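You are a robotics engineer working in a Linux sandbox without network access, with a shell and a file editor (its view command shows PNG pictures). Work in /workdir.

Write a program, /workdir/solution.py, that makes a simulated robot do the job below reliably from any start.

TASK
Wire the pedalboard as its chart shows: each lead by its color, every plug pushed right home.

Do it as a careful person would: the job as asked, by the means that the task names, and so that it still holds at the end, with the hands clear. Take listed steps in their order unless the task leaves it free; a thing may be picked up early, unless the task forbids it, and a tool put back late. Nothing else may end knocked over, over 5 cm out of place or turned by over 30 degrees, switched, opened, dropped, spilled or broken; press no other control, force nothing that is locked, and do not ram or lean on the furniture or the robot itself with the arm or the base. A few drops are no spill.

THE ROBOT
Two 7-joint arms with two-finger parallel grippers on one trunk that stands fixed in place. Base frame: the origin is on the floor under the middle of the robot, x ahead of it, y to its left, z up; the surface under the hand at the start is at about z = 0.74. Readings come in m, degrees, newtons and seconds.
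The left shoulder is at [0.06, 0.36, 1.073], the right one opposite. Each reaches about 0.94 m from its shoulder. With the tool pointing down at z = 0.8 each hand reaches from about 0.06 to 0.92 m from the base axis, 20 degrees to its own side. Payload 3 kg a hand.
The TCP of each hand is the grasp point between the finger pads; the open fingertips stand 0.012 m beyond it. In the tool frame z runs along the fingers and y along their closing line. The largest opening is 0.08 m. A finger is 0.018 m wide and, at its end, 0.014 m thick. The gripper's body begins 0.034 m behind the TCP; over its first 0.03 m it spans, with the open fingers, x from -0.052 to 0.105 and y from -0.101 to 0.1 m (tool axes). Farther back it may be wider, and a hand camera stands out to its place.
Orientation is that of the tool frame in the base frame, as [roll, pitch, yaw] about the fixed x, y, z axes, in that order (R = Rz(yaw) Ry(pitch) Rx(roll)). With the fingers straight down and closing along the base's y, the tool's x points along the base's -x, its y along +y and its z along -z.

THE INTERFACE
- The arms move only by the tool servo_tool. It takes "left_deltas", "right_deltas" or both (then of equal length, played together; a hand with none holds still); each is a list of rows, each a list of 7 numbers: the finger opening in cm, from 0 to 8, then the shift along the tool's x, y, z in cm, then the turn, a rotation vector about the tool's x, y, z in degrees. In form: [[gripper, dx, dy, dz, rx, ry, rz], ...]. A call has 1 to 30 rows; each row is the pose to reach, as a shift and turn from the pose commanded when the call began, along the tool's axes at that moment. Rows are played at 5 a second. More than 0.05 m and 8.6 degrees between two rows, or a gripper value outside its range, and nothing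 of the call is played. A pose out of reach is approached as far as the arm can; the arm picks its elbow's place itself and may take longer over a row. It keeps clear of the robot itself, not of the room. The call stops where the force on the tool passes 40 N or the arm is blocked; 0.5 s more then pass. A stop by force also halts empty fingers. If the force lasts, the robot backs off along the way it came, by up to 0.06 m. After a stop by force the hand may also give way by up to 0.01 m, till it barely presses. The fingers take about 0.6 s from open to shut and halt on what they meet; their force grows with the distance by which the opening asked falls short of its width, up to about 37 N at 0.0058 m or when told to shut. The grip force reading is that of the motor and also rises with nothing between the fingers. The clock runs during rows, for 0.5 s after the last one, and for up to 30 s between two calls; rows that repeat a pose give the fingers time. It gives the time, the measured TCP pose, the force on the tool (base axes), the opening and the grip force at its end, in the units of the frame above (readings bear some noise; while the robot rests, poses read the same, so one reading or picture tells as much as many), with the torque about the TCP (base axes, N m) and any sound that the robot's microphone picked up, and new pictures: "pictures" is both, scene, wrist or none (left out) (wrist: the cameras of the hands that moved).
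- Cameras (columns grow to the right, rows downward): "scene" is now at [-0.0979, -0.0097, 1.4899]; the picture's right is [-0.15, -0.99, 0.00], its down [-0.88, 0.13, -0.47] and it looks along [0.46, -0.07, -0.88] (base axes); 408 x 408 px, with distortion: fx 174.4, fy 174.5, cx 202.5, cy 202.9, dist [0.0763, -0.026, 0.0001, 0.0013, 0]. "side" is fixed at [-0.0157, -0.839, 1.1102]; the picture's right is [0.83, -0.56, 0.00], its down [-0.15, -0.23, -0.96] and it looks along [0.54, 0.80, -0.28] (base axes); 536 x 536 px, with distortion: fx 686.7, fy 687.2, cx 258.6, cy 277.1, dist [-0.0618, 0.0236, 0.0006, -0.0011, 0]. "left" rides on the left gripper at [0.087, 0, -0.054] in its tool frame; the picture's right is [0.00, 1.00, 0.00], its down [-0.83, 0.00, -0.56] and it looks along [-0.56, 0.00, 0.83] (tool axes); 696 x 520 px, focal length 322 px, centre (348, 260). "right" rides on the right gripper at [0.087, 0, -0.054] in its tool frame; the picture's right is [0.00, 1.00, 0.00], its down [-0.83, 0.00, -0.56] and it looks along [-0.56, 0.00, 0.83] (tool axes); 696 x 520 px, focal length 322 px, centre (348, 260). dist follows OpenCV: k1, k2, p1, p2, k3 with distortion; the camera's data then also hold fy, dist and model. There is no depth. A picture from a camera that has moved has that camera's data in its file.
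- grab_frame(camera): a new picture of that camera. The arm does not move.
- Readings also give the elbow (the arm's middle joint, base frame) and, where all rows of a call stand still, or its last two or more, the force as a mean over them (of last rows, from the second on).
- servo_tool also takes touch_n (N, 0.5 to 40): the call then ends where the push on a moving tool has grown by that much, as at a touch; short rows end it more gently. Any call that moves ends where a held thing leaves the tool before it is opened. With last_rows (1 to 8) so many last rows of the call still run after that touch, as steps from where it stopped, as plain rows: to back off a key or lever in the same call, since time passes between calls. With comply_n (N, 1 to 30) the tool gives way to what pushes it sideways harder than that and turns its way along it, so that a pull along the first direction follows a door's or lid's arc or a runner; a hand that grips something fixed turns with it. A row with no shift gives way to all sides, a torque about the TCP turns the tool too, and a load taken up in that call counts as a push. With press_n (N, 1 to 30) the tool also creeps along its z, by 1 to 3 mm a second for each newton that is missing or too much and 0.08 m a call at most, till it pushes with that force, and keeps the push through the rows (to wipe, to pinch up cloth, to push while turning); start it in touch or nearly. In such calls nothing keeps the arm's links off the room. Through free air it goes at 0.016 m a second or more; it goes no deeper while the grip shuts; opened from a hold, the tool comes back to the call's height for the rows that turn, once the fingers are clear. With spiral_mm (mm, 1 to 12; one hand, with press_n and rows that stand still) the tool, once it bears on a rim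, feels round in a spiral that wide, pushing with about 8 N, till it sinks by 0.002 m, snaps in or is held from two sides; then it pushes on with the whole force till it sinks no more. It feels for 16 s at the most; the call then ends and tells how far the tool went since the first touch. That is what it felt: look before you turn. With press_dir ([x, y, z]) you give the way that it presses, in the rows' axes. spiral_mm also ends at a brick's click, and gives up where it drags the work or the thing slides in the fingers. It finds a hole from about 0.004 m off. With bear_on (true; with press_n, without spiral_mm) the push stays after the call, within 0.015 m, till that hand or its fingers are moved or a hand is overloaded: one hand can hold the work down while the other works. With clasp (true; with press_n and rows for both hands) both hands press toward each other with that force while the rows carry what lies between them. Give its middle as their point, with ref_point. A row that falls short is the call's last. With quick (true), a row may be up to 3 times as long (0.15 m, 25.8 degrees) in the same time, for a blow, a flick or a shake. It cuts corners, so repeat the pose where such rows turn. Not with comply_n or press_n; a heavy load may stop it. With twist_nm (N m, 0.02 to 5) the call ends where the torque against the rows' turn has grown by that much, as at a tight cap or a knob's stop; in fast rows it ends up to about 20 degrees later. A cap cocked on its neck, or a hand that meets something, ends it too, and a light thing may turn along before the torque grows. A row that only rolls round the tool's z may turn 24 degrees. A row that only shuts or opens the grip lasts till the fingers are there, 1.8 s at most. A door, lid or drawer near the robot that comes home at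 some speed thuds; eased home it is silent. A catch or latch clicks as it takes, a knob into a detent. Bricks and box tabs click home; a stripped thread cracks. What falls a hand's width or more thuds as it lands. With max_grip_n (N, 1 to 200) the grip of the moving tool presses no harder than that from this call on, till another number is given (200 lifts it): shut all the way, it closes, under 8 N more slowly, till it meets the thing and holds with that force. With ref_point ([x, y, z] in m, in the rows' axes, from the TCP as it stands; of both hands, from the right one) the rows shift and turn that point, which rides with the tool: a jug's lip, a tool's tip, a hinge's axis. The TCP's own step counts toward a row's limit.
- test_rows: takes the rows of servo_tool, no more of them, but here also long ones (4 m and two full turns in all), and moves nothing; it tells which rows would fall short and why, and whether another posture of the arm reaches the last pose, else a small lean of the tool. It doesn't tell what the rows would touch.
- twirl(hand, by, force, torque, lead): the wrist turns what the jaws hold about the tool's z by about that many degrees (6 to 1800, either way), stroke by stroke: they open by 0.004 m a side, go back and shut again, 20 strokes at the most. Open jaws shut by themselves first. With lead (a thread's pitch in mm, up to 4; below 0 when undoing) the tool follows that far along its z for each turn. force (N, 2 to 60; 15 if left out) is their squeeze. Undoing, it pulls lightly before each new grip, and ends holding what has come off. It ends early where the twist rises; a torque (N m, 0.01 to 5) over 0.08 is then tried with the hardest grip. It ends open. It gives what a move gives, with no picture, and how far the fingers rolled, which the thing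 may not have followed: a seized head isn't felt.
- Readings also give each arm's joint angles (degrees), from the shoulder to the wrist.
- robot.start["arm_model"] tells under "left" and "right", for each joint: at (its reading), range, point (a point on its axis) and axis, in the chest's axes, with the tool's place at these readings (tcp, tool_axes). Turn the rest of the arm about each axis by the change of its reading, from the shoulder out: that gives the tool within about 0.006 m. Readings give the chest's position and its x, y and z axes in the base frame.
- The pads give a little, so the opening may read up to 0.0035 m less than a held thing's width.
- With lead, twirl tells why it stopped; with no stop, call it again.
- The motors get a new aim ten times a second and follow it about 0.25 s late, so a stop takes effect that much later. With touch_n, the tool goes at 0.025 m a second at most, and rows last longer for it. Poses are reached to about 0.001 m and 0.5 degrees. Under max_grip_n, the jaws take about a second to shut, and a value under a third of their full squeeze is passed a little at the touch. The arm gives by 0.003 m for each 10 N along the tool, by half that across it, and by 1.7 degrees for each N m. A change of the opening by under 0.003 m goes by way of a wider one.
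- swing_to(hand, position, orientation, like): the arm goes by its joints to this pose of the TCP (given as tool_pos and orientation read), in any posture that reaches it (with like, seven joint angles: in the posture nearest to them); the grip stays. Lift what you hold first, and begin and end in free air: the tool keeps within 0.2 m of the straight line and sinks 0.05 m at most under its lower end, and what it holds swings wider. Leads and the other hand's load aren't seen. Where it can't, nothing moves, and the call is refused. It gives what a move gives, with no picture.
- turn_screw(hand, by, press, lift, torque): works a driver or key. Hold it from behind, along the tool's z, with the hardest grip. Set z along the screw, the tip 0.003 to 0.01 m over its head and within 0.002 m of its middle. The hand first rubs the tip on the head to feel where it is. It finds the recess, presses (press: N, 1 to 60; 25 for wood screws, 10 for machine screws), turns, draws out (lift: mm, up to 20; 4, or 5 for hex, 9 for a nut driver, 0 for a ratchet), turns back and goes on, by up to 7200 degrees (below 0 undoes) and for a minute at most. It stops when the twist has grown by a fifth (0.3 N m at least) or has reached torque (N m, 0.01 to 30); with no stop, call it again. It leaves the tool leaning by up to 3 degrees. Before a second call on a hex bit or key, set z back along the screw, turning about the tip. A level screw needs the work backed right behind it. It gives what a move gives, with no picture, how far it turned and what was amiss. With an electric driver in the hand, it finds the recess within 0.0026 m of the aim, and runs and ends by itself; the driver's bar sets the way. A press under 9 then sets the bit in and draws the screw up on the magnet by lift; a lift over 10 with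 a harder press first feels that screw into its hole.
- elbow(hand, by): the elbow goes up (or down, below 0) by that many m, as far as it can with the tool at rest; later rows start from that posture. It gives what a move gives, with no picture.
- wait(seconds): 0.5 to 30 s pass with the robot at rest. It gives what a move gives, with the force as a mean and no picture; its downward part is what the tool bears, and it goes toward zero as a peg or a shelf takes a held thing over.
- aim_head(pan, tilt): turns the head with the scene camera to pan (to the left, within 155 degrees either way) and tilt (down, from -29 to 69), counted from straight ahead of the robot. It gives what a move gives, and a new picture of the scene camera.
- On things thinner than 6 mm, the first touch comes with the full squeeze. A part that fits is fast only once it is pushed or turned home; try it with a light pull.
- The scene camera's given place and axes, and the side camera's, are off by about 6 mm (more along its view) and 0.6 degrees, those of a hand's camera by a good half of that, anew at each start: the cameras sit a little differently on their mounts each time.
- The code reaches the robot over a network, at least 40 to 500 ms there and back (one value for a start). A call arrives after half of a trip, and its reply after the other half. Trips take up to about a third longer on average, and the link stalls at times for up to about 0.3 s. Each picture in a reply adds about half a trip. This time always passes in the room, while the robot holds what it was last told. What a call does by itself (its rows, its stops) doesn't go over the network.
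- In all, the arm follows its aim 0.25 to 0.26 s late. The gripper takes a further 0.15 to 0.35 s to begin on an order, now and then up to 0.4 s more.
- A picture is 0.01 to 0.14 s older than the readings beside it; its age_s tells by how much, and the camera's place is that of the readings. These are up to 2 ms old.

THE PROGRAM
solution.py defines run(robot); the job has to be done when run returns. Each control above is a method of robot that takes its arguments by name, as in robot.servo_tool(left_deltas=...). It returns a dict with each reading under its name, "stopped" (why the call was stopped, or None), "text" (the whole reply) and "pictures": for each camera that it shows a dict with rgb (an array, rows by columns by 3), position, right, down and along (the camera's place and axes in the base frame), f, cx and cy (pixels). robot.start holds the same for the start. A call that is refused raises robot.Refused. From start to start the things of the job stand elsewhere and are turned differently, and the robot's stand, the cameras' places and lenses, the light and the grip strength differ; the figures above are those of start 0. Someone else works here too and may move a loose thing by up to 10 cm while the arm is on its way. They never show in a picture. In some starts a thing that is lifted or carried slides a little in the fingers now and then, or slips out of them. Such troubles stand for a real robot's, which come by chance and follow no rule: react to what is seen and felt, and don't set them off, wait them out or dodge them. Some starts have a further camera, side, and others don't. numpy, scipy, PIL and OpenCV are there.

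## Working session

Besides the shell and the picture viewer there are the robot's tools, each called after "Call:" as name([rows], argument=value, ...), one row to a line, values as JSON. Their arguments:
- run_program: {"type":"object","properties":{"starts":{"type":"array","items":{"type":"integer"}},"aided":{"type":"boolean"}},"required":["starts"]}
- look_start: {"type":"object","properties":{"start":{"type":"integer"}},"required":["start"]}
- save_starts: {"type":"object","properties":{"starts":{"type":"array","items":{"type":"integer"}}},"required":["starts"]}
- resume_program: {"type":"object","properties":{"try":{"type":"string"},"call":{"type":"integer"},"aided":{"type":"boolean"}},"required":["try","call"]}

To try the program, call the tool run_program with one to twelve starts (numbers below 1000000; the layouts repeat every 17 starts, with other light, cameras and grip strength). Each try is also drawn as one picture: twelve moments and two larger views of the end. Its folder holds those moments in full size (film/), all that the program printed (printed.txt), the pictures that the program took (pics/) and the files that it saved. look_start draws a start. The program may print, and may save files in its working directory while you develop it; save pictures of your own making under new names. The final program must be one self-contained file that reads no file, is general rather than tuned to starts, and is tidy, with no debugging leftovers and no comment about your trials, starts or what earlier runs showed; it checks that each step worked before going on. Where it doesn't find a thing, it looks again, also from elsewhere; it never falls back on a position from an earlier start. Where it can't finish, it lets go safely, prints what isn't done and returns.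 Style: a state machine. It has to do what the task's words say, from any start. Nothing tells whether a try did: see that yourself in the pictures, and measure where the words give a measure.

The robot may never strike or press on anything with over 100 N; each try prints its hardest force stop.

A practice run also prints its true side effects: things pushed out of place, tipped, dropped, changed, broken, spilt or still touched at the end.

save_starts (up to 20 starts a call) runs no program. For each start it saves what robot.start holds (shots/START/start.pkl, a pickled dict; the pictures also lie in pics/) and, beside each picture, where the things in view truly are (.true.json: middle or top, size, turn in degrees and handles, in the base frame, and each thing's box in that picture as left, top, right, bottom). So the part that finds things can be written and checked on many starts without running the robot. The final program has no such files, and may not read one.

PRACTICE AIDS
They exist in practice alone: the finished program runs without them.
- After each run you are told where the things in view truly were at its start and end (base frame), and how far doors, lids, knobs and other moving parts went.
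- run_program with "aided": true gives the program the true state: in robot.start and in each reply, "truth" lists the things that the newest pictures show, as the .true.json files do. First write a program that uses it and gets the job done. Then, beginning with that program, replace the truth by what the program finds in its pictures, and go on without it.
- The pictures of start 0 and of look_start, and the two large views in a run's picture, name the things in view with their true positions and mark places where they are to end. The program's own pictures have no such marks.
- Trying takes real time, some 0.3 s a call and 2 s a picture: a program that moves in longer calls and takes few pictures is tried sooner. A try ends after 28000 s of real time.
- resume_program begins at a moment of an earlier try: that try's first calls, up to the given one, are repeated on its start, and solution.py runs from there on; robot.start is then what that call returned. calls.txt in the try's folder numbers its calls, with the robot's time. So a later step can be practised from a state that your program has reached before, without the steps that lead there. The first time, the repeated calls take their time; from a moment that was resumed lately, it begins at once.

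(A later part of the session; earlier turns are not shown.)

```bash
cd /workdir && for s in 2 3 4 5; do echo "== $s"; python3 tools/brief.py 015_start$s; done
```

```text
== 2
##### 015_start2
 56: R white 3 (d163 y165 h6 yaw92 p0 s0.98) [body skew0 tilt4 open25 behind2 z14 cost0.0] fit[body skew0 tilt3 open25 behind2 z14 cost0.0] shut 9.7 h(1.4 4.4 3.1).77 h(1.7 7.3 -2.2).00 spiral 8.3 [-6.3 -0.9 0.7] snap
 126: L white 7 (d165 y-139 h6 yaw-89 p0 s0.96) [body skew0 tilt4 open25 behind2 z14 cost0.0] fit[body skew0 tilt3 open25 behind2 z13 cost0.0] shut 9.9 h(1. 6.4 3.9).75 h(1.4 8.5 -2.8).00 P10/19*
 seats{3: 2.0} 198: L green 11 INDIRECT (d67 y259 h5 yaw87 p0 s0.89) [rake skew0 tilt24 open0 behind43 z16 cost4.5] cable 0.75 [0. 0. 0.] RAKE
 seats{3: 2.0} 237: L green 11 (d95 y260 h5 yaw92 p0 s0.91) [body skew-34 tilt4 open44 behind5 z16 cost3.1] fit[body skew-24 tilt4 open32 behind-3 z14 cost2.7] down True [1.4 -0.4 2.1] [0.2 -0.6 2.1] shut 12.6 lifted True 12.5 over 0.82 [0.1 0. -0.] PUT_BACK FAILED risen True over 1.00 risen True over 0.91 !! move failed in move withdraw None {'left': array([1.1, -0.2, 0.7, -13.3, -0.1, -0.1])} {'left': array([92., 95., -90., 130., 90., 95., 119.])} risen True over 0.96 risen True over 0.98 risen True over 0.23
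 seats{3: 2.5} 322: R white 3 (d14 y118 h45 yaw0 p0 s0.00) [seated skew0 tilt4 open16 behind3 z49 cost0.0] FAILED
 seats{3: 2.0} 332: L green 11 (d92 y261 h6 yaw115 p0 s0.95) [body skew-12 tilt4 open32 behind2 z14 cost3.7] fit[body skew0 tilt4 open27 behind-2 z14 cost3.7] shut 12.6 lifted True 12.6 over 0.94 [-0.4 0.1 -0.2] PUT_BACK !! move failed in move set_down stopped in row 1 (left hand): the force on the tool passed its limit at 40 N (the readings are from after the stop); t FAILED risen True over 0.98 risen True over 0.90 !! move failed in move withdraw None {'left': array([0.6, -0.2, 0.4, -12.8, 0.3, 0.1])} {'left': array([92., 83., -87., 130., 83., 84., 119.])} risen True over 0.89 risen True over 0.95 risen True over 0.22
 seats{3: 2.0} 420: L blue 8 (d94 y-64 h5 yaw-85 p0 s1.00) [body skew51 tilt4 open52 behind-1 z16 cost4.0] fit[body skew51 tilt3 open54 behind3 z16 cost4.3] shut 12.4 h(5.1 9.9 -2.).89 h(5.4 9.9 -1.3).89 P30/18*
 seats{3: 2.5} 501: R white 3 (d14 y118 h45 yaw0 p0 s0.00) [seated skew0 tilt4 open16 behind3 z49 cost0.0] FAILED
 511: L blue 4 (d155 y156 h6 yaw71 p0 s1.00) [body skew0 tilt4 open27 behind2 z14 cost0.0] fit[body skew0 tilt1 open27 behind2 z13 cost0.0] shut 12.8 h(2.8 7.4 -2.5).89 h(2.9 7.3 -2.).95 P31/17*
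 579: R red 12 INDIRECT (d60 y-259 h5 yaw-79 p0 s1.00) [rake skew0 tilt24 open0 behind39 z16 cost4.5] cable 0.75 [0. 0. 0.] RAKE
 seats{3: 2.0} 616: L orange 1 (d211 y317 h6 yaw85 p0 s1.00) [body skew0 tilt4 open27 behind2 z14 cost0.0] fit[body skew0 tilt2 open27 behind2 z16 cost1.5] shut 12.4 h(1.5 10. -2.6).89 h(2.5 10.6 -2.).00 spiral 17.1 [-5.1 -0.4 0.3] P31/16*
 seats{3: 3.0, 1: -2.0} 693: R white 3 (d15 y118 h45 yaw0 p0 s0.00) [seated skew0 tilt4 open16 behind3 z49 cost0.0] FAILED
 seats{3: 2.0, 1: -2.0} 703: L orange 2 (d245 y206 h6 yaw-183 p0 s1.00) [body skew-51 tilt4 open52 behind-1 z14 cost2.1] fit[body skew-12 tilt-3 open32 behind2 z13 cost0.5] shut 12.6 h(-0.2 6.9 -11.1).77 h(-0.3 6.6 -10.6).84 P30/18*
 seats{3: 3.5, 1: -2.0} 780: R white 3 (d15 y118 h45 yaw0 p0 s0.00) [seated skew0 tilt4 open16 behind3 z49 cost0.0] FAILED
 seats{3: 3.0, 1: -2.0} 788: R white 3 (d15 y118 h46 yaw0 p0 s0.00) [seated skew0 tilt4 open16 behind3 z50 cost0.0] FAILED
 seats{3: 2.5, 1: -2.0, 2: -2.0} 798: R white 3 (d14 y118 h46 yaw0 p0 s0.00) [seated skew0 tilt4 open16 behind3 z50 cost0.0] FAILED
 seats{3: 2.5, 1: -2.0, 2: -2.0} 806: R white 3 (d14 y118 h46 yaw0 p0 s0.00) [seated skew0 tilt4 open16 behind3 z50 cost0.0] FAILED
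 seats{1: -2.0} 816: R red 12 INDIRECT (d66 y-261 h6 yaw-80 p0 s0.99) [rake skew0 tilt24 open0 behind39 z16 cost4.5] cable 0.74 [0. 0. 0.] RAKE
 seats{3: 3.0, 1: -2.0, 2: -2.0} 852: R white 3 (d15 y118 h46 yaw0 p0 s0.00) [seated skew0 tilt4 open16 behind3 z50 cost0.0] FAILED
 seats{3: 2.5, 1: -2.0, 2: -2.0} 862: R white 3 (d14 y118 h46 yaw0 p0 s0.00) [seated skew0 tilt4 open16 behind3 z50 cost0.0] FAILED
 seats{3: 3.5, 2: -2.0} 871: R white 3 (d15 y118 h46 yaw0 p0 s0.00) [seated skew0 tilt4 open16 behind3 z50 cost0.0] FAILED
 seats{3: 2.0, 1: -2.0, 2: -2.0} 881: L red 6 INDIRECT (d103 y152 h6 yaw98 p0 s1.00) [cable skew30 tilt4 open30 behind129 z14 cost7.2] cable 0.71 [0. 0. 0.] shut 2.8 LAY_DOWN place [-130. 120.] 50.0 0.8
 seats{3: 2.0, 1: -2.0, 2: -2.0} 936: R red 12 (d95 y-131 h5 yaw-86 p0 s1.00) [body skew-43 tilt24 open36 behind4 z16 cost5.9] fit[body skew-58 tilt3 open62 behind-2 z14 cost2.4] shut 10.2 h(1.7 6.9 -4.).93 h(1.5 6.7 -3.8).95 P10/23*
 seats{3: 2.5, 2: -2.0} 1019: R white 3 (d14 y118 h46 yaw0 p0 s0.00) [seated skew0 tilt4 open16 behind3 z50 cost0.0] FAILED
 end 1023
== 3
##### 015_start3
 67: L blue 8 (d120 y-59 h6 yaw-90 p0 s1.00) [body skew0 tilt4 open27 behind2 z14 cost0.0] fit[body skew0 tilt1 open27 behind2 z14 cost0.0] shut 12.5 h(2. 7.3 -2.2).86 h(2.2 7.1 -1.6).93 P30/13*
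 150: L blue 4 (d114 y173 h6 yaw67 p0 s0.91) [body skew0 tilt4 open27 behind2 z17 cost1.5] fit[body skew0 tilt1 open27 behind2 z17 cost1.5] shut 2.5 LAY_DOWN place [-150. 165.] 50.0 1.1
 210: L blue 4 (d116 y173 h6 yaw70 p0 s0.99) [body skew0 tilt4 open27 behind2 z14 cost0.0] fit[body skew0 tilt3 open27 behind2 z14 cost0.0] shut 12.6 h(1.8 7.5 -3.6).84 h(2.2 7.5 -3.1).95 P31/13*
 281: L green 11 (d66 y305 h6 yaw88 p0 s0.78) [body skew-12 tilt4 open32 behind2 z14 cost0.5] fit[body skew-12 tilt2 open32 behind2 z14 cost0.5] shut 12.3 lifted True 12.3 over 0.19 [-0.1 0.1 -0.4] h(2.1 7.1 -2.6).82 h(2.2 7.3 -0.6).95 spiral 13.0 [-5.6 1.2 -0.4] P27/19 P32/17 P36/16 P39/16 risen False over 0.00
 seats{11: 10.0} 389: L green 11 (d25 y-194 h46 yaw0 p0 s0.00) [seated skew0 tilt4 open18 behind3 z50 cost0.0] shut 12.5 P29/14*
 428: L green 10 INDIRECT (d243 y-202 h6 yaw-176 p0 s0.97) [body skew0 tilt4 open27 behind6 z14 cost0.3] fit[body skew0 tilt-3 open27 behind2 z14 cost0.0] shut 13.1 h(1.1 5.9 -3.4).95 LAY_DOWN place [-150. -90.] 70.0 2.1
 497: R green 10 (d171 y-70 h6 yaw106 p0 s0.99) [body skew0 tilt4 open27 behind2 z17 cost1.5] fit[body skew0 tilt2 open27 behind2 z16 cost1.5] shut 12.4 h(2.2 10.9 -3.6).89 h(2.5 11. -2.7).00 P31/15*
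 568: R white 3 (d141 y88 h6 yaw71 p0 s0.95) [body skew0 tilt4 open25 behind2 z14 cost0.0] fit[body skew0 tilt3 open25 behind2 z14 cost0.0] shut 10.2 h(2.4 8.3 -2.1).91 h(2. 7.9 -1.5).00 P10/17*
 645: L white 7 (d192 y-104 h6 yaw-91 p0 s1.00) [body skew0 tilt4 open25 behind2 z17 cost2.5] fit[body skew0 tilt2 open25 behind2 z17 cost2.5] shut 2.5 LAY_DOWN place [-150. -120.] -50.0 0.6
 seats{11: 2.0} 704: L white 7 (d189 y-109 h6 yaw-89 p0 s0.96) [body skew0 tilt4 open25 behind2 z17 cost2.5] fit[body skew0 tilt2 open25 behind2 z17 cost2.5] shut 10.2 h(2. 11.4 -2.3).91 h(2.1 11.4 -1.8).86 P12/17*
 778: L red 12 (d127 y-175 h6 yaw-38 p0 s1.00) [body skew-24 tilt4 open29 behind5 z14 cost3.1] fit[body skew-24 tilt3 open35 behind5 z14 cost1.2] shut 10.1 h(5.7 8.4 -3.).80 h(6.3 8.9 -2.8).95 P11/12*
 853: R red 6 (d148 y128 h6 yaw99 p0 s0.99) [body skew0 tilt4 open25 behind2 z14 cost0.0] fit[body skew0 tilt3 open25 behind2 z14 cost0.0] shut 10.3 h(2.8 7.8 -3.1).91 h(2.3 7.6 -3.8).89 spiral 7.4 [-6.8 -1.2 1.7] snap
 seats{6: 2.0} 929: L orange 2 (d192 y14 h6 yaw-92 p0 s1.00) [body skew0 tilt4 open27 behind2 z14 cost0.0] fit[body skew0 tilt1 open27 behind2 z14 cost0.0] shut 12.0 h(1.9 7.8 -2.4).93 h(1.9 7.7 -1.8).95 P31/14*
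 seats{11: 2.0, 3: 2.0, 6: 2.0, 2: -2.0} 1013: R orange 1 (d212 y247 h6 yaw137 p0 s0.91) [body skew0 tilt4 open27 behind2 z14 cost0.0] !! swing refused right it found no way there; nothing moved !! move failed in move swing None {'right': array([28.9, -78. , 15.8, -22.7, -1.2, -0.2])} {'right': array([30., 67., 70., 76., -66., 93., -15.])} FAILED
 seats{6: 2.0, 2: -2.0} 1034: R orange 1 (d213 y246 h6 yaw136 p0 s0.97) [body skew-24 tilt4 open38 behind1 z14 cost1.0] !! swing refused right it found no way there; nothing moved !! move failed in move swing None {'right': array([27. , -63.1, 14.7, -23.2, -0.9, 0.])} {'right': array([25., 66., 73., 87., -72., 90., -32.])} FAILED
 seats{3: 2.0, 2: -2.0} 1056: R orange 1 (d213 y246 h6 yaw136 p0 s0.96) [body skew-43 tilt4 open47 behind-0 z14 cost1.7] !! swing refused right it found no way there; nothing moved !! move failed in move swing None {'right': array([28.6, -59.6, 13.4, -25.2, -1.2, 0.2])} {'right': array([51., 34., 26., 100., -36., 58., -60.])} FAILED
 seats{3: 2.0, 6: 2.5} 1075: R red 6 (d14 y0 h46 yaw0 p0 s0.00) [seated skew0 tilt4 open16 behind3 z50 cost0.0] shut 10.0 P9/17 P13/17 P15/18 P16/23
 seats{2: -2.0} 1118: R red 6 (d13 y0 h46 yaw0 p0 s0.00) [seated skew0 tilt4 open16 behind3 z50 cost0.0] shut 10.2 P11/16 P13/18 P16/18 P16/26
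 seats{11: 2.0, 2: -2.0} 1165: R orange 1 (d213 y247 h6 yaw137 p0 s0.98) [body skew-58 tilt4 open62 behind-2 z14 cost2.3] !! swing refused right it found no way there; nothing moved !! move failed in move swing None {'right': array([22.2, -45.1, 10.9, -21.2, -0.6, -0.2])} {'right': array([48., 31., 27., 106., -39., 50., -75.])} FAILED
 seats{6: 2.0, 2: -2.0} 1187: R orange 1 (d213 y247 h6 yaw135 p0 s0.97) [body skew0 tilt4 open27 behind2 z14 cost3.0] !! swing refused right it found no way there; nothing moved !! move failed in move swing None {'right': array([31.5, -81.9, 15.7, -23.9, -1.6, 0.1])} {'right': array([33., 61., 62., 76., -58., 89., -16.])} FAILED
 seats{3: 2.0, 2: -2.0} 1209: R orange 1 (d213 y247 h6 yaw135 p0 s0.95) [body skew-24 tilt4 open38 behind1 z14 cost4.0] !! swing refused right it found no way there; nothing moved !! move failed in move swing None {'right': array([29.5, -67.9, 12.9, -23.9, -1.2, -0.2])} {'right': array([26., 62., 68., 87., -68., 86., -31.])} FAILED
 seats{11: 2.0, 3: 2.0, 2: -2.0} 1230: R orange 1 INDIRECT (d213 y246 h6 yaw137 p0 s0.94) [cable skew0 tilt4 open18 behind43 z14 cost4.7] !! swing refused right it found no way there; nothing moved !! move failed in move swing None {'right': array([13.9, -41.3, 9.6, -12.6, -0.7, 0.])} {'right': array([31., 65., 66., 75., -66., 89., -27.])} FAILED
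 seats{11: 2.0} 1253: R orange 1 (d212 y246 h6 yaw135 p0 s0.97) [body skew-43 tilt4 open47 behind-0 z14 cost4.7] !! swing refused right it found no way there; nothing moved !! move failed in move swing None {'right': array([27.8, -62.9, 13.8, -25.6, -1.1, 0.])} {'right': array([50., 33., 27., 100., -36., 58., -58.])} FAILED
 seats{3: 2.0, 2: -2.0} 1276: R orange 1 INDIRECT (d213 y246 h6 yaw136 p0 s0.97) [cable skew0 tilt4 open18 behind53 z14 cost4.8] !! swing refused right it found no way there; nothing moved !! move failed in move swing None {'right': array([9.4, -31.2, 6.8, -10.1, -0.4, 0.1])} {'right': array([31., 66., 66., 75., -67., 89., -30.])} FAILED
 end 1291
== 4
##### 015_start4
 56: R red 12 (d104 y-136 h6 yaw-97 p0 s1.00) [body skew34 tilt4 open39 behind1 z14 cost1.4] fit[body skew34 tilt2 open39 behind1 z14 cost1.4] shut 9.7 h(2.5 8.1 -2.2).95 h(2.5 8. -1.5).95 P12/18*
 128: R red 6 INDIRECT (d80 y116 h6 yaw77 p0 s1.00) [cable skew0 tilt4 open17 behind129 z14 cost6.0] cable 0.71 [0. 0. 0.] shut 2.6 LAY_DOWN place [-130. -15.] 50.0 3.4
 182: R red 6 (d133 y-11 h6 yaw55 p0 s1.00) [body skew0 tilt4 open25 behind-2 z14 cost0.3] fit[body skew0 tilt-4 open25 behind-2 z14 cost0.7] down True [0.2 -0.3 1.5] [-0.4 0.8 1.4] shut 10.0 h(-1.7 8.6 -1.2).84 h(-0.8 9.3 -1.).93 P11/17*
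 247: R green 11 (d115 y65 h6 yaw-90 p0 s0.96) [body skew0 tilt4 open27 behind2 z14 cost0.0] fit[body skew0 tilt1 open27 behind2 z14 cost0.0] shut 12.5 h(2.6 7.3 -1.6).89 h(2.6 7.1 -1.1).86 P31/15*
 327: R green 10 (d188 y-76 h6 yaw120 p0 s0.97) [body skew0 tilt4 open27 behind2 z17 cost1.5] fit[body skew0 tilt-1 open27 behind-2 z17 cost1.8] shut 12.1 h(-1.9 9.3 -1.5).93 h(-1.1 9.6 -0.5).91 P31/15*
 389: L orange 1 (d244 y-43 h6 yaw-90 p0 s1.00) [body skew0 tilt4 open27 behind2 z14 cost0.0] fit[body skew0 tilt1 open27 behind2 z13 cost0.0] shut 12.6 h(2.2 6.6 -1.9).91 h(1.8 6.1 -1.5).95 P31/14*
 seats{1: -2.0} 464: R orange 2 INDIRECT (d220 y282 h6 yaw140 p0 s0.96) [body skew0 tilt4 open27 behind2 z14 cost0.0] fit[body skew0 tilt-3 open27 behind2 z14 cost0.0] shut 12.6 h(1.5 5. -1.5).75 LAY_DOWN place [-210. 180.] -150.0 2.7
 seats{1: -2.0} 520: L orange 2 (d240 y170 h6 yaw-164 p0 s0.98) [body skew0 tilt4 open27 behind2 z14 cost0.0] fit[body skew0 tilt-2 open27 behind2 z13 cost0.0] !! move failed in move take stopped in row 1 (left hand): the force on the tool passed its limit at 40 N (the readings are from after the stop); the c shut 25.8 PUT_BACK FAILED
 seats{1: -2.0} 561: L orange 2 (d240 y172 h6 yaw-164 p0 s0.99) [body skew-24 tilt4 open38 behind1 z14 cost1.0] fit[body skew-24 tilt2 open38 behind1 z13 cost1.0] shut 12.6 h(-1.2 5.8 -9.6).68 h(-1. 5.8 -9.3).86 P31/18*
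 seats{1: -2.0, 2: -2.0} 636: L purple 5 INDIRECT (d56 y88 h6 yaw95 p0 s0.99) [rake skew0 tilt24 open0 behind39 z16 cost4.5] cable 0.64 [0. 0. 0.] RAKE
 seats{1: -2.0, 2: -2.0} 673: R purple 5 (d122 y90 h6 yaw92 p0 s0.98) [body skew0 tilt4 open25 behind2 z14 cost0.0] fit[body skew0 tilt2 open25 behind2 z14 cost0.0] shut 10.0 h(1.2 7.8 -2.2).93 h(1.9 8.4 -2.3).91 P11/16*
 seats{1: -2.0} 764: R purple 9 INDIRECT (d37 y-188 h6 yaw-30 p0 s0.82) [cable skew0 tilt4 open17 behind89 z14 cost5.2] cable 0.69 [0. 0. 0.] shut 2.8 LAY_DOWN place [-160. -180.] -70.0 1.5
 seats{1: -2.0, 2: -2.0} 812: L purple 9 INDIRECT (d115 y-136 h6 yaw-11 p0 s0.97) [cable skew0 tilt4 open17 behind69 z14 cost5.0] cable 0.64 [-0.5 -0.5 0.] shut 2.5 LAY_DOWN place [-170. -180.] -70.0 1.3
 seats{1: -2.0, 2: -2.0} 860: R purple 9 (d174 y-182 h6 yaw-65 p0 s0.98) [body skew0 tilt4 open25 behind2 z14 cost0.0] fit[body skew0 tilt1 open25 behind2 z14 cost0.0] shut 9.8 h(2.2 7.2 -1.5).93 h(1.4 6.8 -1.5).89 P10/19*
 seats{1: -2.0} 923: R white 7 (d212 y-220 h6 yaw-90 p0 s0.91) [body skew-12 tilt4 open29 behind2 z14 cost0.5] fit[body skew0 tilt3 open25 behind2 z14 cost0.0] shut 10.0 h(2.4 7.7 -3.1).93 h(2.4 7.8 -3.).95 P11/17*
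 seats{1: -2.0, 2: -2.0} 991: R white 3 (d189 y138 h6 yaw63 p0 s0.92) [body skew43 tilt4 open45 behind4 z14 cost2.0] fit[body skew43 tilt4 open45 behind4 z14 cost2.0] shut 9.8 h(7.4 8.1 0.).84 h(7.6 8.2 0.2).84 P11/16*
 seats{1: -2.0, 2: -2.0} 1053: R blue 4 (d177 y272 h6 yaw94 p0 s0.97) [body skew0 tilt4 open27 behind2 z14 cost0.0] fit[body skew0 tilt2 open27 behind2 z14 cost0.0] shut 12.6 h(2.1 5.3 -2.).91 h(2.1 5.7 -2.5).89 P31/15*
 seats{1: -2.0, 2: -2.0} 1124: L blue 8 (d213 y-135 h6 yaw-85 p0 s1.00) [body skew0 tilt4 open27 behind2 z14 cost0.0] fit[body skew0 tilt1 open27 behind2 z13 cost0.0] shut 12.1 h(3.2 6.8 -2.7).66 h(2.4 5.7 -1.).89 P30/16*
 seats{9: 2.5} 1191: R purple 9 (d14 y-118 h46 yaw0 p0 s0.00) [seated skew0 tilt4 open16 behind3 z50 cost0.0] shut 10.1 P9/17 P12/18 P14/19 P16/22
 seats{1: -2.0, 9: 2.0} 1229: R purple 9 (d14 y-118 h46 yaw0 p0 s0.00) [seated skew0 tilt4 open16 behind3 z50 cost0.0] shut 10.0 P9/17 P11/18 P14/18 P16/21
 seats{2: -2.0}
 seats{10: None, 1: -2.0, 2: None, 9: None, 3: None, 4: None, 8: None}
 seats{1: -2.0, 2: -2.0, 9: 2.0}
 end 1287
== 5
##### 015_start5
 66: R red 12 (d151 y-130 h5 yaw-95 p0 s0.99) [body skew0 tilt4 open19 behind2 z13 cost0.6] fit[body skew0 tilt3 open19 behind2 z13 cost0.6] shut 10.2 h(1.1 7.3 -4.3).00 h(0.9 7.1 -4.).98 P10/21*
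 152: L red 6 (d145 y115 h5 yaw88 p0 s1.00) [body skew0 tilt4 open25 behind2 z16 cost2.5] fit[body skew0 tilt2 open25 behind2 z16 cost2.5] shut 10.1 h(0.9 11.4 -1.6).95 h(0.5 10.8 -1.1).98 P11/20*
 232: R purple 9 (d123 y-257 h6 yaw-99 p0 s0.90) [body skew0 tilt4 open25 behind2 z14 cost0.0] fit[body skew0 tilt2 open25 behind2 z13 cost0.0] shut 10.1 h(2.5 7.5 -3.4).93 h(2.5 7.1 -2.3).93 P10/22*
 336: L purple 5 (d88 y54 h5 yaw17 p0 s1.00) [body skew0 tilt4 open25 behind2 z13 cost0.0] fit[body skew0 tilt2 open25 behind2 z13 cost0.0] shut 10.2 h(2.6 7.7 -2.5).93 h(3.1 7.9 -1.9).89 spiral 9.3 [-7.1 1.6 1.3] snap
 seats{5: 2.0} 413: L blue 8 (d182 y-113 h6 yaw-98 p0 s1.00) [body skew0 tilt4 open27 behind2 z17 cost1.5] fit[body skew0 tilt2 open21 behind2 z16 cost2.0] shut 12.2 h(3.1 11. -3.).93 h(3.3 10.8 -2.1).98 P31/17*
 seats{5: 2.0} 492: L blue 4 (d170 y170 h6 yaw82 p0 s0.99) [body skew0 tilt4 open27 behind2 z14 cost0.0] fit[body skew0 tilt3 open27 behind2 z13 cost0.0] shut 12.7 h(2.5 6.1 -2.7).89 h(2.8 7.6 -6.2).66 spiral 13.0 [-5. 0.3 -1.8] P30/16 P32/18*
 seats{5: 2.5} 578: R purple 5 (d14 y38 h46 yaw0 p0 s0.00) [seated skew0 tilt4 open16 behind3 z50 cost0.0] FAILED
 seats{5: 2.0, 8: -2.0} 590: R white 3 (d190 y32 h5 yaw94 p0 s1.00) [body skew0 tilt4 open25 behind2 z13 cost0.0] fit[body skew0 tilt3 open25 behind2 z13 cost0.0] down True [-0. -0.5 -0.3] [0.5 0.1 -0.1] shut 9.5 h(3.2 8.4 -3.8).93 h(3. 8.1 -3.5).00 P11/22*
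 seats{5: 2.0, 8: -2.0} 677: L white 7 (d214 y-117 h5 yaw-110 p0 s0.97) [body skew0 tilt4 open25 behind2 z13 cost0.0] fit[body skew0 tilt3 open25 behind2 z13 cost0.0] shut 10.2 h(3.2 8.2 -2.3).93 h(2.3 7.4 -2.).95 P10/19*
 seats{5: 2.0, 8: -2.0} 755: L orange 1 (d193 y242 h6 yaw77 p0 s0.99) [body skew0 tilt4 open27 behind2 z14 cost0.0] fit[body skew0 tilt-0 open27 behind2 z13 cost0.0] shut 12.5 h(3.5 5.4 -0.4).98 h(3.4 5.3 -0.1).95 P31/16*
 seats{5: 2.0, 3: 2.0, 1: -2.0} 828: L orange 2 (d227 y126 h6 yaw-146 p0 s1.00) [body skew0 tilt4 open27 behind2 z14 cost0.0] fit[body skew0 tilt-2 open27 behind2 z13 cost0.0] shut 12.5 h(0.4 5.2 -1.7).98 h(-0.6 4.6 -2.5).86 P29/18*
 seats{5: 2.0, 8: -2.0, 1: -2.0}
 seats{5: 2.0, 3: None}
 seats{9: None, 8: None, 4: None, 3: None, 1: -2.0, 2: None}
 seats{1: -2.0}
 seats{3: 3.0} 936: L white 3 (d15 y118 h46 yaw0 p0 s0.00) [seated skew0 tilt4 open16 behind3 z50 cost0.0] shut 10.1 P8/21 P11/22 P14/22 P17/27 risen False over 0.02 !! move failed in move withdraw stopped in row 2 (left hand): the force on the tool passed its limit at 40 N (the readings are from after the stop); t risen False over 0.00
 seats{5: 2.0, 1: -2.0} 992: L white 3 (d12 y118 h46 yaw0 p0 s0.00) [seated skew0 tilt4 open16 behind3 z50 cost0.0] shut 10.1 P10/20 P12/21 P15/22 P17/24
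 seats{5: 2.5, 8: -2.0, 1: -2.0} 1043: R purple 5 (d14 y38 h46 yaw0 p0 s0.00) [seated skew0 tilt4 open16 behind3 z50 cost0.0] FAILED
 seats{5: 2.5, 8: -2.0, 1: -2.0} 1054: R purple 5 (d14 y38 h45 yaw0 p0 s0.00) [seated skew0 tilt4 open16 behind3 z49 cost0.0] FAILED
 seats{5: 2.5, 8: -2.0, 1: -2.0} 1066: R purple 5 (d14 y38 h45 yaw0 p0 s0.00) [seated skew0 tilt4 open16 behind3 z49 cost0.0] FAILED
 seats{5: 2.5, 3: 2.5, 1: -2.0} 1077: R purple 5 (d14 y38 h45 yaw0 p0 s0.00) [seated skew0 tilt4 open16 behind3 z49 cost0.0] FAILED
 seats{5: 2.5, 8: -2.0, 3: 2.0, 1: -2.0} 1088: R purple 5 (d14 y38 h45 yaw0 p0 s0.00) [seated skew0 tilt4 open16 behind3 z49 cost0.0] FAILED
 seats{5: 2.5, 1: -2.0} 1099: R purple 5 (d14 y38 h45 yaw0 p0 s0.00) [seated skew0 tilt4 open16 behind3 z49 cost0.0] FAILED
 seats{5: 2.5, 1: -2.0} 1109: R purple 5 (d14 y38 h45 yaw0 p0 s0.00) [seated skew0 tilt4 open16 behind3 z49 cost0.0] FAILED
 end 1112
```

```bash
cd /workdir && cat src/q_job.py
```

```text
# ---------------------------------------------------------------- the job

MOST_SURVEYS = 48
NOTHING_HELD = 0.0005
LINE_UP_GAP = 0.03
AIM_HIGH = 0.0007
INSIDE = 0.0032
STANDS_OUT = 0.0023

# Poses over the board: x, y (for the left hand), z, yaw and tilt.
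CALIBRATION_VIEWS = ((-0.07, 0.12, 0.14, 0, 24), (-0.06, 0.10, 0.06, -40, 6), (-0.06, 0.06, 0.06, 40, 6),
                     (-0.04, 0.10, 0.06, 0, -14), (-0.06, 0.10, 0.045, 0, 4))
CHART_VIEWS = ((-0.02, 0.0, 0.33, 0, 28), (0.02, 0.03, 0.27, 0, 38), (-0.02, 0.06, 0.22, 0, 44))
LOOKOUTS = ((-0.085, 0.18, 0.2, 0, -22), (-0.06, 0.14, 0.26, 0, -12), (-0.13, 0.25, 0.16, 0, -26))


class Job:
    """The state machine. Each state is a method that returns the next one, or None at the end."""

    def __init__(self, robot):
        self.arms = Arms(robot)
        self.board = None
        self.jack_z = {}
        self.wiring = {}
        self.plugged = {}
        self.doubts = collections.Counter()
        self.planner = None
        self.errand = None
        self.failures = []
        self.idle = 0
        self.visits = collections.Counter()

    def run(self):
        state = self.find_board
        while state:
            self.visits[state.__name__] += 1
            dev("== %s t=%.0f" % (state.__name__, self.arms.reading["time"]))  #DEV
            state = state()

    # ------------------------------------------------------------ getting about

    def over_board(self, hand, x, y, z, yaw, tilt):
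        return Pose(self.board.to_base([x, y * SIDE[hand], z]), self.board.yaw + yaw * SIDE[hand], tilt)

    def travel(self, hand, goal):
        """Rises straight up, if need be, and goes through free air to the goal."""
        aim = self.arms.aim[hand]
        if np.abs(aim.values - goal.values).max() < 0.004:
            return True
        if aim.position[2] < TRAVEL_Z - 0.005:
            self.arms.move(hand, aim.at_height(TRAVEL_Z), touch_n=10.0)
        return self.arms.swing(hand, goal)

    def park(self, hand):
        return self.travel(hand, Pose(np.array([0.40, 0.70 * SIDE[hand], 1.04]), 0.0))

    def look_with_both(self, goals):
        """Takes the hands to their goals, the one first that is farther on the other's side, and gives their views."""
        arms = self.arms
        for hand in sorted(HANDS, key=lambda hand: arms.aim[hand].position[1] * SIDE[hand]):
            self.travel(hand, goals[hand])
        arms.opening = {hand: 0.08 for hand in HANDS}
        arms.move_both({hand: [arms.aim[hand]] for hand in HANDS}, look=True)
        return [arms.view(hand) for hand in HANDS]

    def shades(self, view):
        return Shades(view, self.board, dict(self.plugged))

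    # ------------------------------------------------------------ the board and its chart

    def find_board(self):
        attempt = self.visits["find_board"] - 1
        if attempt >= 6:
            return self.finish
        x, z = ((0.45, 1.04), (0.38, 1.1), (0.52, 1.0))[attempt % 3]
        views = self.look_with_both({hand: Pose(np.array([x, 0.02 + 0.19 * SIDE[hand], z]), 0.0, 8.0) for hand in HANDS})
        for view in views if not self.wiring else ():
            set_white(view)
        rough = locate_pedals(views)
        if rough is None:
            return self.find_board
        self.board, score = max((match_row(view, rough) for view in views), key=lambda match: match[1])
        dev("   row %.1f" % score)  #DEV
        return self.survey if self.wiring else self.calibrate

    def calibrate(self):
        """Finds how each hand's camera sits on its mount, and the board's exact pose, from the empty jacks."""
        arms = self.arms
        for hand in HANDS:
            self.park(OTHER[hand])
            views = []
            for place in CALIBRATION_VIEWS:
                arms.move(hand, self.over_board(hand, *place), look=True)
                views.append(arms.view(hand))
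            for reach in (0.012, 0.003):
                sightings = [(view, spot_jacks(view, self.board, reach)) for view in views]
                if sum(len(found) for _, found in sightings) < 12:
                    return self.find_board
                self.board, miss = adjust(sightings, self.board, arms.cameras[hand])
            dev(hand, "%.2f" % miss, sum(len(found) for _, found in sightings), self.board.origin * 1000, self.board.yaw, arms.cameras[hand].error[:3] * 1000)  #DEV
            if miss > 0.8:
                return self.find_board
            self.jack_z[hand] = self.board.origin[2]
        return self.study_chart

    def study_chart(self):
        for hand, place in itertools.product(HANDS[::-1], CHART_VIEWS):
            self.park(OTHER[hand])
            self.travel(hand, self.over_board(hand, *place))
            self.arms.move(hand, look=True)
            self.wiring = read_chart(self.arms.view(hand)) or {}
            if self.wiring:
                return self.survey
        return self.finish

    def follow_board(self, views, reach):
        """Corrects the board's pose by the empty jacks in these views. False if none shows."""
        sightings = [(view, spot_jacks(view, self.board, reach, self.plugged)) for view in views]
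        if not any(found for _, found in sightings):
            return False
        board, miss = adjust(sightings, self.board)
        dev("   jacks", [[i for i, _ in found] for _, found in sightings], "%.2f" % miss, (board.origin - self.board.origin) * 1000, "%.2f" % (board.yaw - self.board.yaw))  #DEV
        if miss < 1.5:
            self.board = Board(*board.origin[:2], self.board.origin[2], board.yaw)
        return miss < 1.5

    # ------------------------------------------------------------ choosing the next errand

    def survey(self):
        """Looks the table over from both sides and checks what is plugged in."""
        if self.visits["survey"] > MOST_SURVEYS or self.idle > 2 * len(LOOKOUTS):
            return self.finish
        views = self.look_with_both({hand: self.over_board(hand, *LOOKOUTS[self.idle % len(LOOKOUTS)]) for hand in HANDS})
        if not self.follow_board(views, 0.008) and not self.idle:
            self.idle += len(LOOKOUTS)
            return self.find_board
        for view in views:
            for jack, _ in spot_jacks(view, self.board, 0.0025):
                self.plugged.pop(jack, None)
        pictures = [self.shades(view) for view in views]
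        self.errand = self.loose_seat(pictures)
        if not self.errand and len(self.plugged) == 2 * len(self.wiring):
            return self.finish
        if not self.errand:
            self.planner = Planner(Table(pictures), self.wiring, self.arms.chains, self.failures)
            self.errand = self.planner.next_errand()
        self.idle = 0 if self.errand else self.idle + 1
        return self.approach if self.errand else self.survey

    def loose_seat(self, pictures):
        """An errand to press home a plug that stands out of its jack or was not heard to snap in."""
        outs = {jack: stands_out(pictures, jack) for jack in self.plugged}
        dev("   seats", {jack: None if out is None else round(1000 * out, 1) for jack, out in outs.items()})  #DEV
        for jack, out in outs.items():
            if self.doubts[jack] == 1 or (out or 0.0) > STANDS_OUT:
                board, shape = self.board, JACKS[jack][2]
                plug = Plug(self.plugged[jack], board.to_base([SINKS_IN - shape.body / 2 - (out or 0.0), JACK_Y[jack], 0.0]), board.yaw)
                point = plug.along(-0.003)
                grasp = Grasp("seated", plug, point, grasp_pose(board, point, board.yaw, TILTS[0]), 2 * shape.radius + 0.005, 0.003)
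                return Errand(min(HANDS, key=lambda hand: self.arms.chains[hand].strain([grasp.pose])), grasp, jack, True)
        return None

    def failed(self):
        self.failures.append(self.errand.grasp)
        return self.withdraw

    # ------------------------------------------------------------ picking a plug up

    def approach(self):
        hand, grasp = self.errand.hand, self.errand.grasp
        dev("  >>", hand, grasp.plug.colour, self.errand.jack, self.errand.direct, plug_text(self.board, grasp.plug), grasp_text(grasp))  #DEV
        self.board = Board(*self.board.origin[:2], self.jack_z[hand], self.board.yaw)
        if not (self.park(OTHER[hand]) and self.travel(hand, top_view(grasp))):
            return self.failed
        return {"body": self.measure_plug, "seated": self.take}.get(grasp.kind, self.measure_cable)

    def hover(self, pose, **options):
        aim = self.arms.aim[self.errand.hand]
        return self.arms.move(self.errand.hand, pose.at_height(max(aim.position[2], HOVER_Z)), pose.at_height(HOVER_Z), **options)

    def measure_plug(self):
        """Finds the plug's pose from two close views, and the grasp that suits it."""
        arms, errand, planner = self.arms, self.errand, self.planner
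        hand, plug = errand.hand, errand.plug
        arms.move(hand, look=True)
        top = self.shades(arms.view(hand))
        seen = {colour: top.plugs(colour) if known else [] for colour, known in planner.table.plugs.items()}
        near = [found for found in seen[plug.colour] if found.same_as(plug)]
        if not near:
            return self.failed
        found = max(near, key=lambda found: found.score)
        if not self.hover(errand.grasp.pose.shifted(found.centre - plug.centre), look=True):
            return self.failed
        close = self.shades(arms.view(hand))
        rough = [replace(found, centre=found.centre + UP * z, yaw=plug.yaw + wrap(found.yaw - plug.yaw)) for z in np.arange(0.0, 0.04, 0.003)]
        plug = max(rough, key=lambda trial: close.plug_scores(trial.colour, trial.centre[None], trial.axis[None])[0])
        plug = triangulate(plug, [top, close], np.array([0.003, 0.003, 0.003, 6.0, 8.0]))
        table = Table([top, close])
        table.plugs = {colour: merge_plugs([found for found in seen[colour] if found.score > 0.7] + known)
                       for colour, known in planner.table.plugs.items()}
        options = [grasp for grasp in planner.ranked(Grasps(plug, table).of_body())
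                   if grasp.cost < errand.grasp.cost + 2.5 + 2.0 * planner.setbacks(plug.colour)
                   and abs(grasp.pose.yaw - errand.grasp.pose.yaw) < 45]
        grasp = next((grasp for grasp in options if arms.chains[hand].strain([grasp.pose]) < 1.1), None)
        dev("   fit", plug_text(self.board, plug), grasp and grasp_text(grasp))  #DEV
        if plug.score < 0.5 or not grasp:
            return self.failed
        errand.grasp = grasp
        return self.take

    def measure_cable(self):
        """Checks from above that the cable still lies where it is to be taken."""
        errand, grasp = self.errand, self.errand.grasp
        self.arms.move(errand.hand, look=True)
        table = Table([self.shades(self.arms.view(errand.hand))])
        shifts = grid(*[np.arange(-0.006, 0.0061, 0.0005)] * 2, [0.0]).reshape(-1, 3)
        shares = table.at(cv2.GaussianBlur(table.lying[grasp.plug.colour], (0, 0), 1.5), grasp.point + shifts)
        best = (shares - 40 * np.linalg.norm(shifts, axis=1)).argmax()
        dev("   cable %.2f" % shares[best], shifts[best] * 1000)  #DEV
        if shares[best] < 0.3:
            return self.failed
        if grasp.kind == "cable":
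            errand.grasp = replace(grasp, pose=grasp.pose.shifted(shifts[best]))
        return self.take

    def take(self):
        """Lowers the fingers round the lead and shuts them."""
        arms, errand = self.arms, self.errand
        hand, grasp, plug = errand.hand, errand.grasp, errand.plug
        arms.opening[hand] = grasp.opening
        if not (self.hover(grasp.pose) and arms.settle(hand, grasp.pose.shifted(0.022 * UP), 0.0007, step=0.01, touch_n=6.0)):
            return self.failed
        arms.move(hand, arms.aim[hand].shifted(-0.022 * UP), step=0.003, rest=1, touch_n=4.0)
        dev("   down", bool(arms.reading["stopped"]), (arms.frame(hand)[0] - grasp.pose.position) * 1000, arms.force(hand))  #DEV
        if arms.pose(hand).position[2] - grasp.pose.position[2] > 0.0065:
            return self.failed
        if grasp.kind == "rake":
            return self.rake
        arms.move(hand, opening=0.0, rest=4)
        errand.origin = arms.pose(hand)
        depth = (grasp.point - errand.origin.position) @ errand.origin.axes[:, 2]
        errand.hold = np.array([grasp.behind + 0.005 * (grasp.skew / 60) ** 2, 0.0, depth, plug.pitch - errand.origin.tilt])
        dev("   shut %.1f" % (1000 * arms.width(hand)), errand.hold * [1000, 1000, 1000, 1], arms.force(hand))  #DEV
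        if grasp.kind == "seated":
            return self.push_home if self.holds_body() else self.release
        if grasp.kind == "body" and NOTHING_HELD < arms.width(hand) < 0.0075:
            errand.hold[0] = plug.shape.body / 2 + plug.shape.cone
        elif not (self.holds_body() if grasp.kind == "body" else NOTHING_HELD < arms.width(hand) < 0.005):
            return self.put_back
        return self.lift

    def holds_body(self):
        return abs(self.arms.width(self.errand.hand) - (2 * self.errand.plug.shape.radius - 0.0011)) < 0.0015

    def rake(self):
        """Draws a lead that lies too near the board away from it."""
        arms, hand = self.arms, self.errand.hand
        arms.move(hand, arms.aim[hand].shifted(-0.07 * self.board.axes[:, 0]), step=0.01, touch_n=8.0)
        arms.move(hand, arms.aim[hand].shifted(0.012 * self.board.axes[:, 0] + 0.004 * UP), step=0.01, touch_n=8.0)
        return self.failed if arms.reading["stopped"] else self.withdraw

    def held_plug(self, pose):
        """Where the plug in the fingers is when the tool has this pose."""
        centre, axis = (pose.axes @ vector for vector in hold_frame(self.errand.hold))
        return replace(self.errand.plug, centre=pose.position + centre, yaw=bearing(axis), pitch=np.degrees(np.arcsin(axis[2])))

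    def lift(self):
        """Draws the pin out from under the board, if it is there, lifts the plug and looks at how it is held."""
        arms, errand = self.arms, self.errand
        hand = errand.hand
        x, y, _ = self.board.to_board(self.held_plug(arms.aim[hand]).tip)
        overhang = 0.052 if any(abs(y - JACK_Y[jack]) < 0.016 for jack in self.plugged) else 0.016
        if self.holds_body() and x > -overhang:
            arms.move(hand, arms.aim[hand].shifted(0.001 * UP - (x + overhang) * self.board.axes[:, 0]), step=0.005, touch_n=6.0)
            errand.origin = arms.pose(hand)
        lifted = arms.move(hand, arms.aim[hand].at_height(CARRY_Z), step=0.01, touch_n=6.0, look=True)
        view = arms.view(hand)
        dev("   lifted", lifted, "%.1f over %.2f" % (1000 * arms.width(hand), over_pads(view, errand.plug.colour)), arms.force(hand))  #DEV
        if arms.width(hand) < NOTHING_HELD:
            return self.failed
        if not lifted or over_pads(view, errand.plug.colour) > 0.25:
            return self.put_back
        return self.carry if self.fit_to_insert(view) and errand.direct else self.lay_down

    def fit_to_insert(self, view):
        """Measures how the plug sits in the fingers. True if it can be pushed home like that."""
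        errand = self.errand
        if not self.holds_body():
            return False
        hold, agreed = measure_hold(view, errand.plug.colour, errand.hold)
        dev("   hold", hold * [1000, 1000, 1000, 1], "%.2f" % agreed)  #DEV
        if agreed < 0.5:
            return False
        errand.hold = hold
        home = self.before_jack(-errand.plug.shape.pin)
        return (hold[0] < errand.plug.shape.body / 2 and hold[2] < 0.0115 and -30.0 < hold[3] < 6.0
                and clearance(self.board, set(self.plugged) - {errand.jack}, home, self.arms.width(errand.hand)) > 0.0008)

    # ------------------------------------------------------------ putting it down again

    def convey(self, goal, to_jack=False):
        """Carries the plug to above the goal. False if it snags or slips out."""
        arms, hand = self.arms, self.errand.hand
        start = arms.aim[hand].at_height(CARRY_Z)
        way = self.planner.way(self.errand, start, goal.at_height(CARRY_Z), to_jack)
        arrived = arms.move(hand, start, *way, step=0.02, swing=7.0, touch_n=8.0)
        dev("   conveyed", arrived, "%.1f" % (1000 * arms.width(hand)), arms.force(hand))  #DEV
        return arrived and arms.width(hand) > NOTHING_HELD

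    def lay_down(self):
        """Lays the plug on a spot from which it is easier to take."""
        place = self.planner.resting_place(self.errand, self.arms.aim[self.errand.hand])
        if place is None or not self.convey(place):
            return self.put_back
        self.set_down(place)
        return self.withdraw

    def put_back(self):
        arms, errand = self.arms, self.errand
        if arms.width(errand.hand) > NOTHING_HELD and arms.aim[errand.hand].position[2] > errand.origin.position[2] + 0.003:
            arms.move(errand.hand, errand.origin.at_height(arms.aim[errand.hand].position[2]), step=0.02, swing=7.0, touch_n=8.0)
            self.set_down(arms.aim[errand.hand].at_height(errand.origin.position[2]))
        else:
            arms.move(errand.hand, opening=errand.grasp.opening, rest=3)
        return self.failed

    def set_down(self, place):
        arms, hand = self.arms, self.errand.hand
        arms.move(hand, place.shifted(0.001 * UP), step=0.005, touch_n=3.0)
        arms.move(hand, opening=arms.width(hand) + 0.012, rest=3)

    def withdraw(self):
        """Raises the empty hand, and sheds any cable that hangs on a finger."""
        arms, hand = self.arms, self.errand.hand
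        for twist, aside in ((0.0, 0.0), (50.0, 0.0), (-50.0, 0.04), (-50.0, -0.08), (50.0, 0.04), (0.0, 0.0)):
            if arms.aim[hand].position[2] > TRAVEL_Z - 0.005 and arms.width(hand) > 0.07:
                break
            risen = arms.move(hand, arms.aim[hand].at_height(TRAVEL_Z), step=0.01, touch_n=4.0, look=True)
            over = over_pads(arms.view(hand))
            dev("   risen", risen, "over %.2f" % over)  #DEV
            if risen and over < (0.25 if arms.width(hand) < 0.04 else 0.55):
                break
            slack = arms.aim[hand].shifted(-0.035 * UP if risen else -0.012 * UP)
            high = clearance(self.board, self.plugged, slack, 0.08) > 0.003
            arms.move(hand, slack, opening=0.08 if high else arms.opening[hand] + 0.003, step=0.01, touch_n=4.0, rest=3)
            arms.move(hand, replace(slack, yaw=slack.yaw + twist).shifted(aside * slack.axes[:, 1]), step=0.01, touch_n=4.0)
        return self.survey

    # ------------------------------------------------------------ plugging it in

    def before_jack(self, gap):
        """The tool's pose that has the pin in line with its jack, its tip this far before the pedal."""
        target = self.board.to_base([-gap, JACK_Y[self.errand.jack], AIM_HIGH])
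        pose = Pose(target, self.board.yaw, -self.errand.hold[3])
        return pose.shifted(target - self.held_plug(pose).tip)

    def depth(self):
        return self.board.to_board(self.held_plug(self.arms.pose(self.errand.hand)).tip)[0]

    def carry(self):
        return self.line_up if self.convey(self.before_jack(LINE_UP_GAP), True) else self.put_back

    def line_up(self):
        """Brings the pin before its jack and measures both once more."""
        arms, hand = self.arms, self.errand.hand
        arrived = arms.move(hand, self.before_jack(LINE_UP_GAP), step=0.01, touch_n=8.0, look=True)
        view = arms.view(hand)
        if arms.width(hand) < NOTHING_HELD:
            return self.failed
        self.follow_board([view], 0.004)
        return self.enter if arrived and self.errand.misses < 3 and self.fit_to_insert(view) else self.give_up_jack

    def give_up_jack(self):
        arms, errand = self.arms, self.errand
        self.failures.append(errand.grasp)
        arms.move(errand.hand, arms.aim[errand.hand].at_height(CARRY_Z), step=0.01, touch_n=8.0)
        return self.lay_down

    def push(self, depth, force, step):
        arms, hand = self.arms, self.errand.hand
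        arms.move(hand, arms.aim[hand].shifted((depth - self.depth()) * self.board.axes[:, 0]), step=step, rest=2, touch_n=force)
        dev("   push", force, (self.board.to_board(self.held_plug(arms.pose(hand)).tip) - [0, JACK_Y[self.errand.jack], 0]) * 1000, arms.force(hand) @ self.board.axes, arms.heard, bool(arms.reading["stopped"]))  #DEV

    def enter(self):
        """Puts the pin into the jack, feeling round for it if it meets the rim."""
        arms, errand = self.arms, self.errand
        hand, normal = errand.hand, self.board.axes[:, 0]
        if arms.settle(hand, self.before_jack(0.005), 0.0003, step=0.01, touch_n=6.0):
            self.push(max(0.006, errand.plug.shape.pin - 0.011), 8.0, 0.002)
            if arms.reading["stopped"] and self.depth() < 0.008 or self.depth() < INSIDE:
                arms.move(hand, rest=3, press_n=8.0, spiral_mm=5, press_dir=(arms.aim[hand].axes.T @ normal).tolist())
                arms.aim[hand] = arms.pose(hand)
                dev("   spiral %.1f" % (1000 * self.depth()), arms.force(hand) @ self.board.axes, arms.heard)  #DEV
            if self.depth() > INSIDE:
                return self.push_home
        errand.misses += 1
        arms.move(hand, arms.aim[hand].shifted(-(self.depth() + 0.012) * normal), step=0.005)
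        return self.line_up

    def push_home(self):
        """Pushes till the plug snaps in, gently first."""
        arms, errand = self.arms, self.errand
        for beyond in (0.0045, 0.001, 0.001, 0.001):
            if "snap" in arms.heard or np.linalg.norm(arms.force(errand.hand)) > 27.0:
                break
            self.push(max(errand.plug.shape.pin + SINKS_IN, self.depth() + 0.002) + beyond, 30.0, 0.0015)
        self.plugged[errand.jack] = errand.plug.colour
        self.doubts[errand.jack] = 0 if "snap" in arms.heard else self.doubts[errand.jack] + 1
        arms.relax(errand.hand)
        return self.release

    def release(self):
        self.arms.move(self.errand.hand, opening=2 * self.errand.plug.shape.radius + 0.004, rest=3)
        return self.withdraw

    # ------------------------------------------------------------ the end

    def finish(self):
        for hand in HANDS:
            self.park(hand)
        missing = ["%s plug into %s" % (colour, JACKS[jack][0])
                   for colour, jacks in self.wiring.items() for jack in jacks if jack not in self.plugged]
        if not self.wiring:
            print("Not done: nothing is wired, since the board or its chart could not be made out.")
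        elif missing:
            print("Not done: " + ", ".join(missing) + ".")
        else:
            print("The pedalboard is wired as its chart shows.")
        return None


def run(robot):
    Job(robot).run()
```

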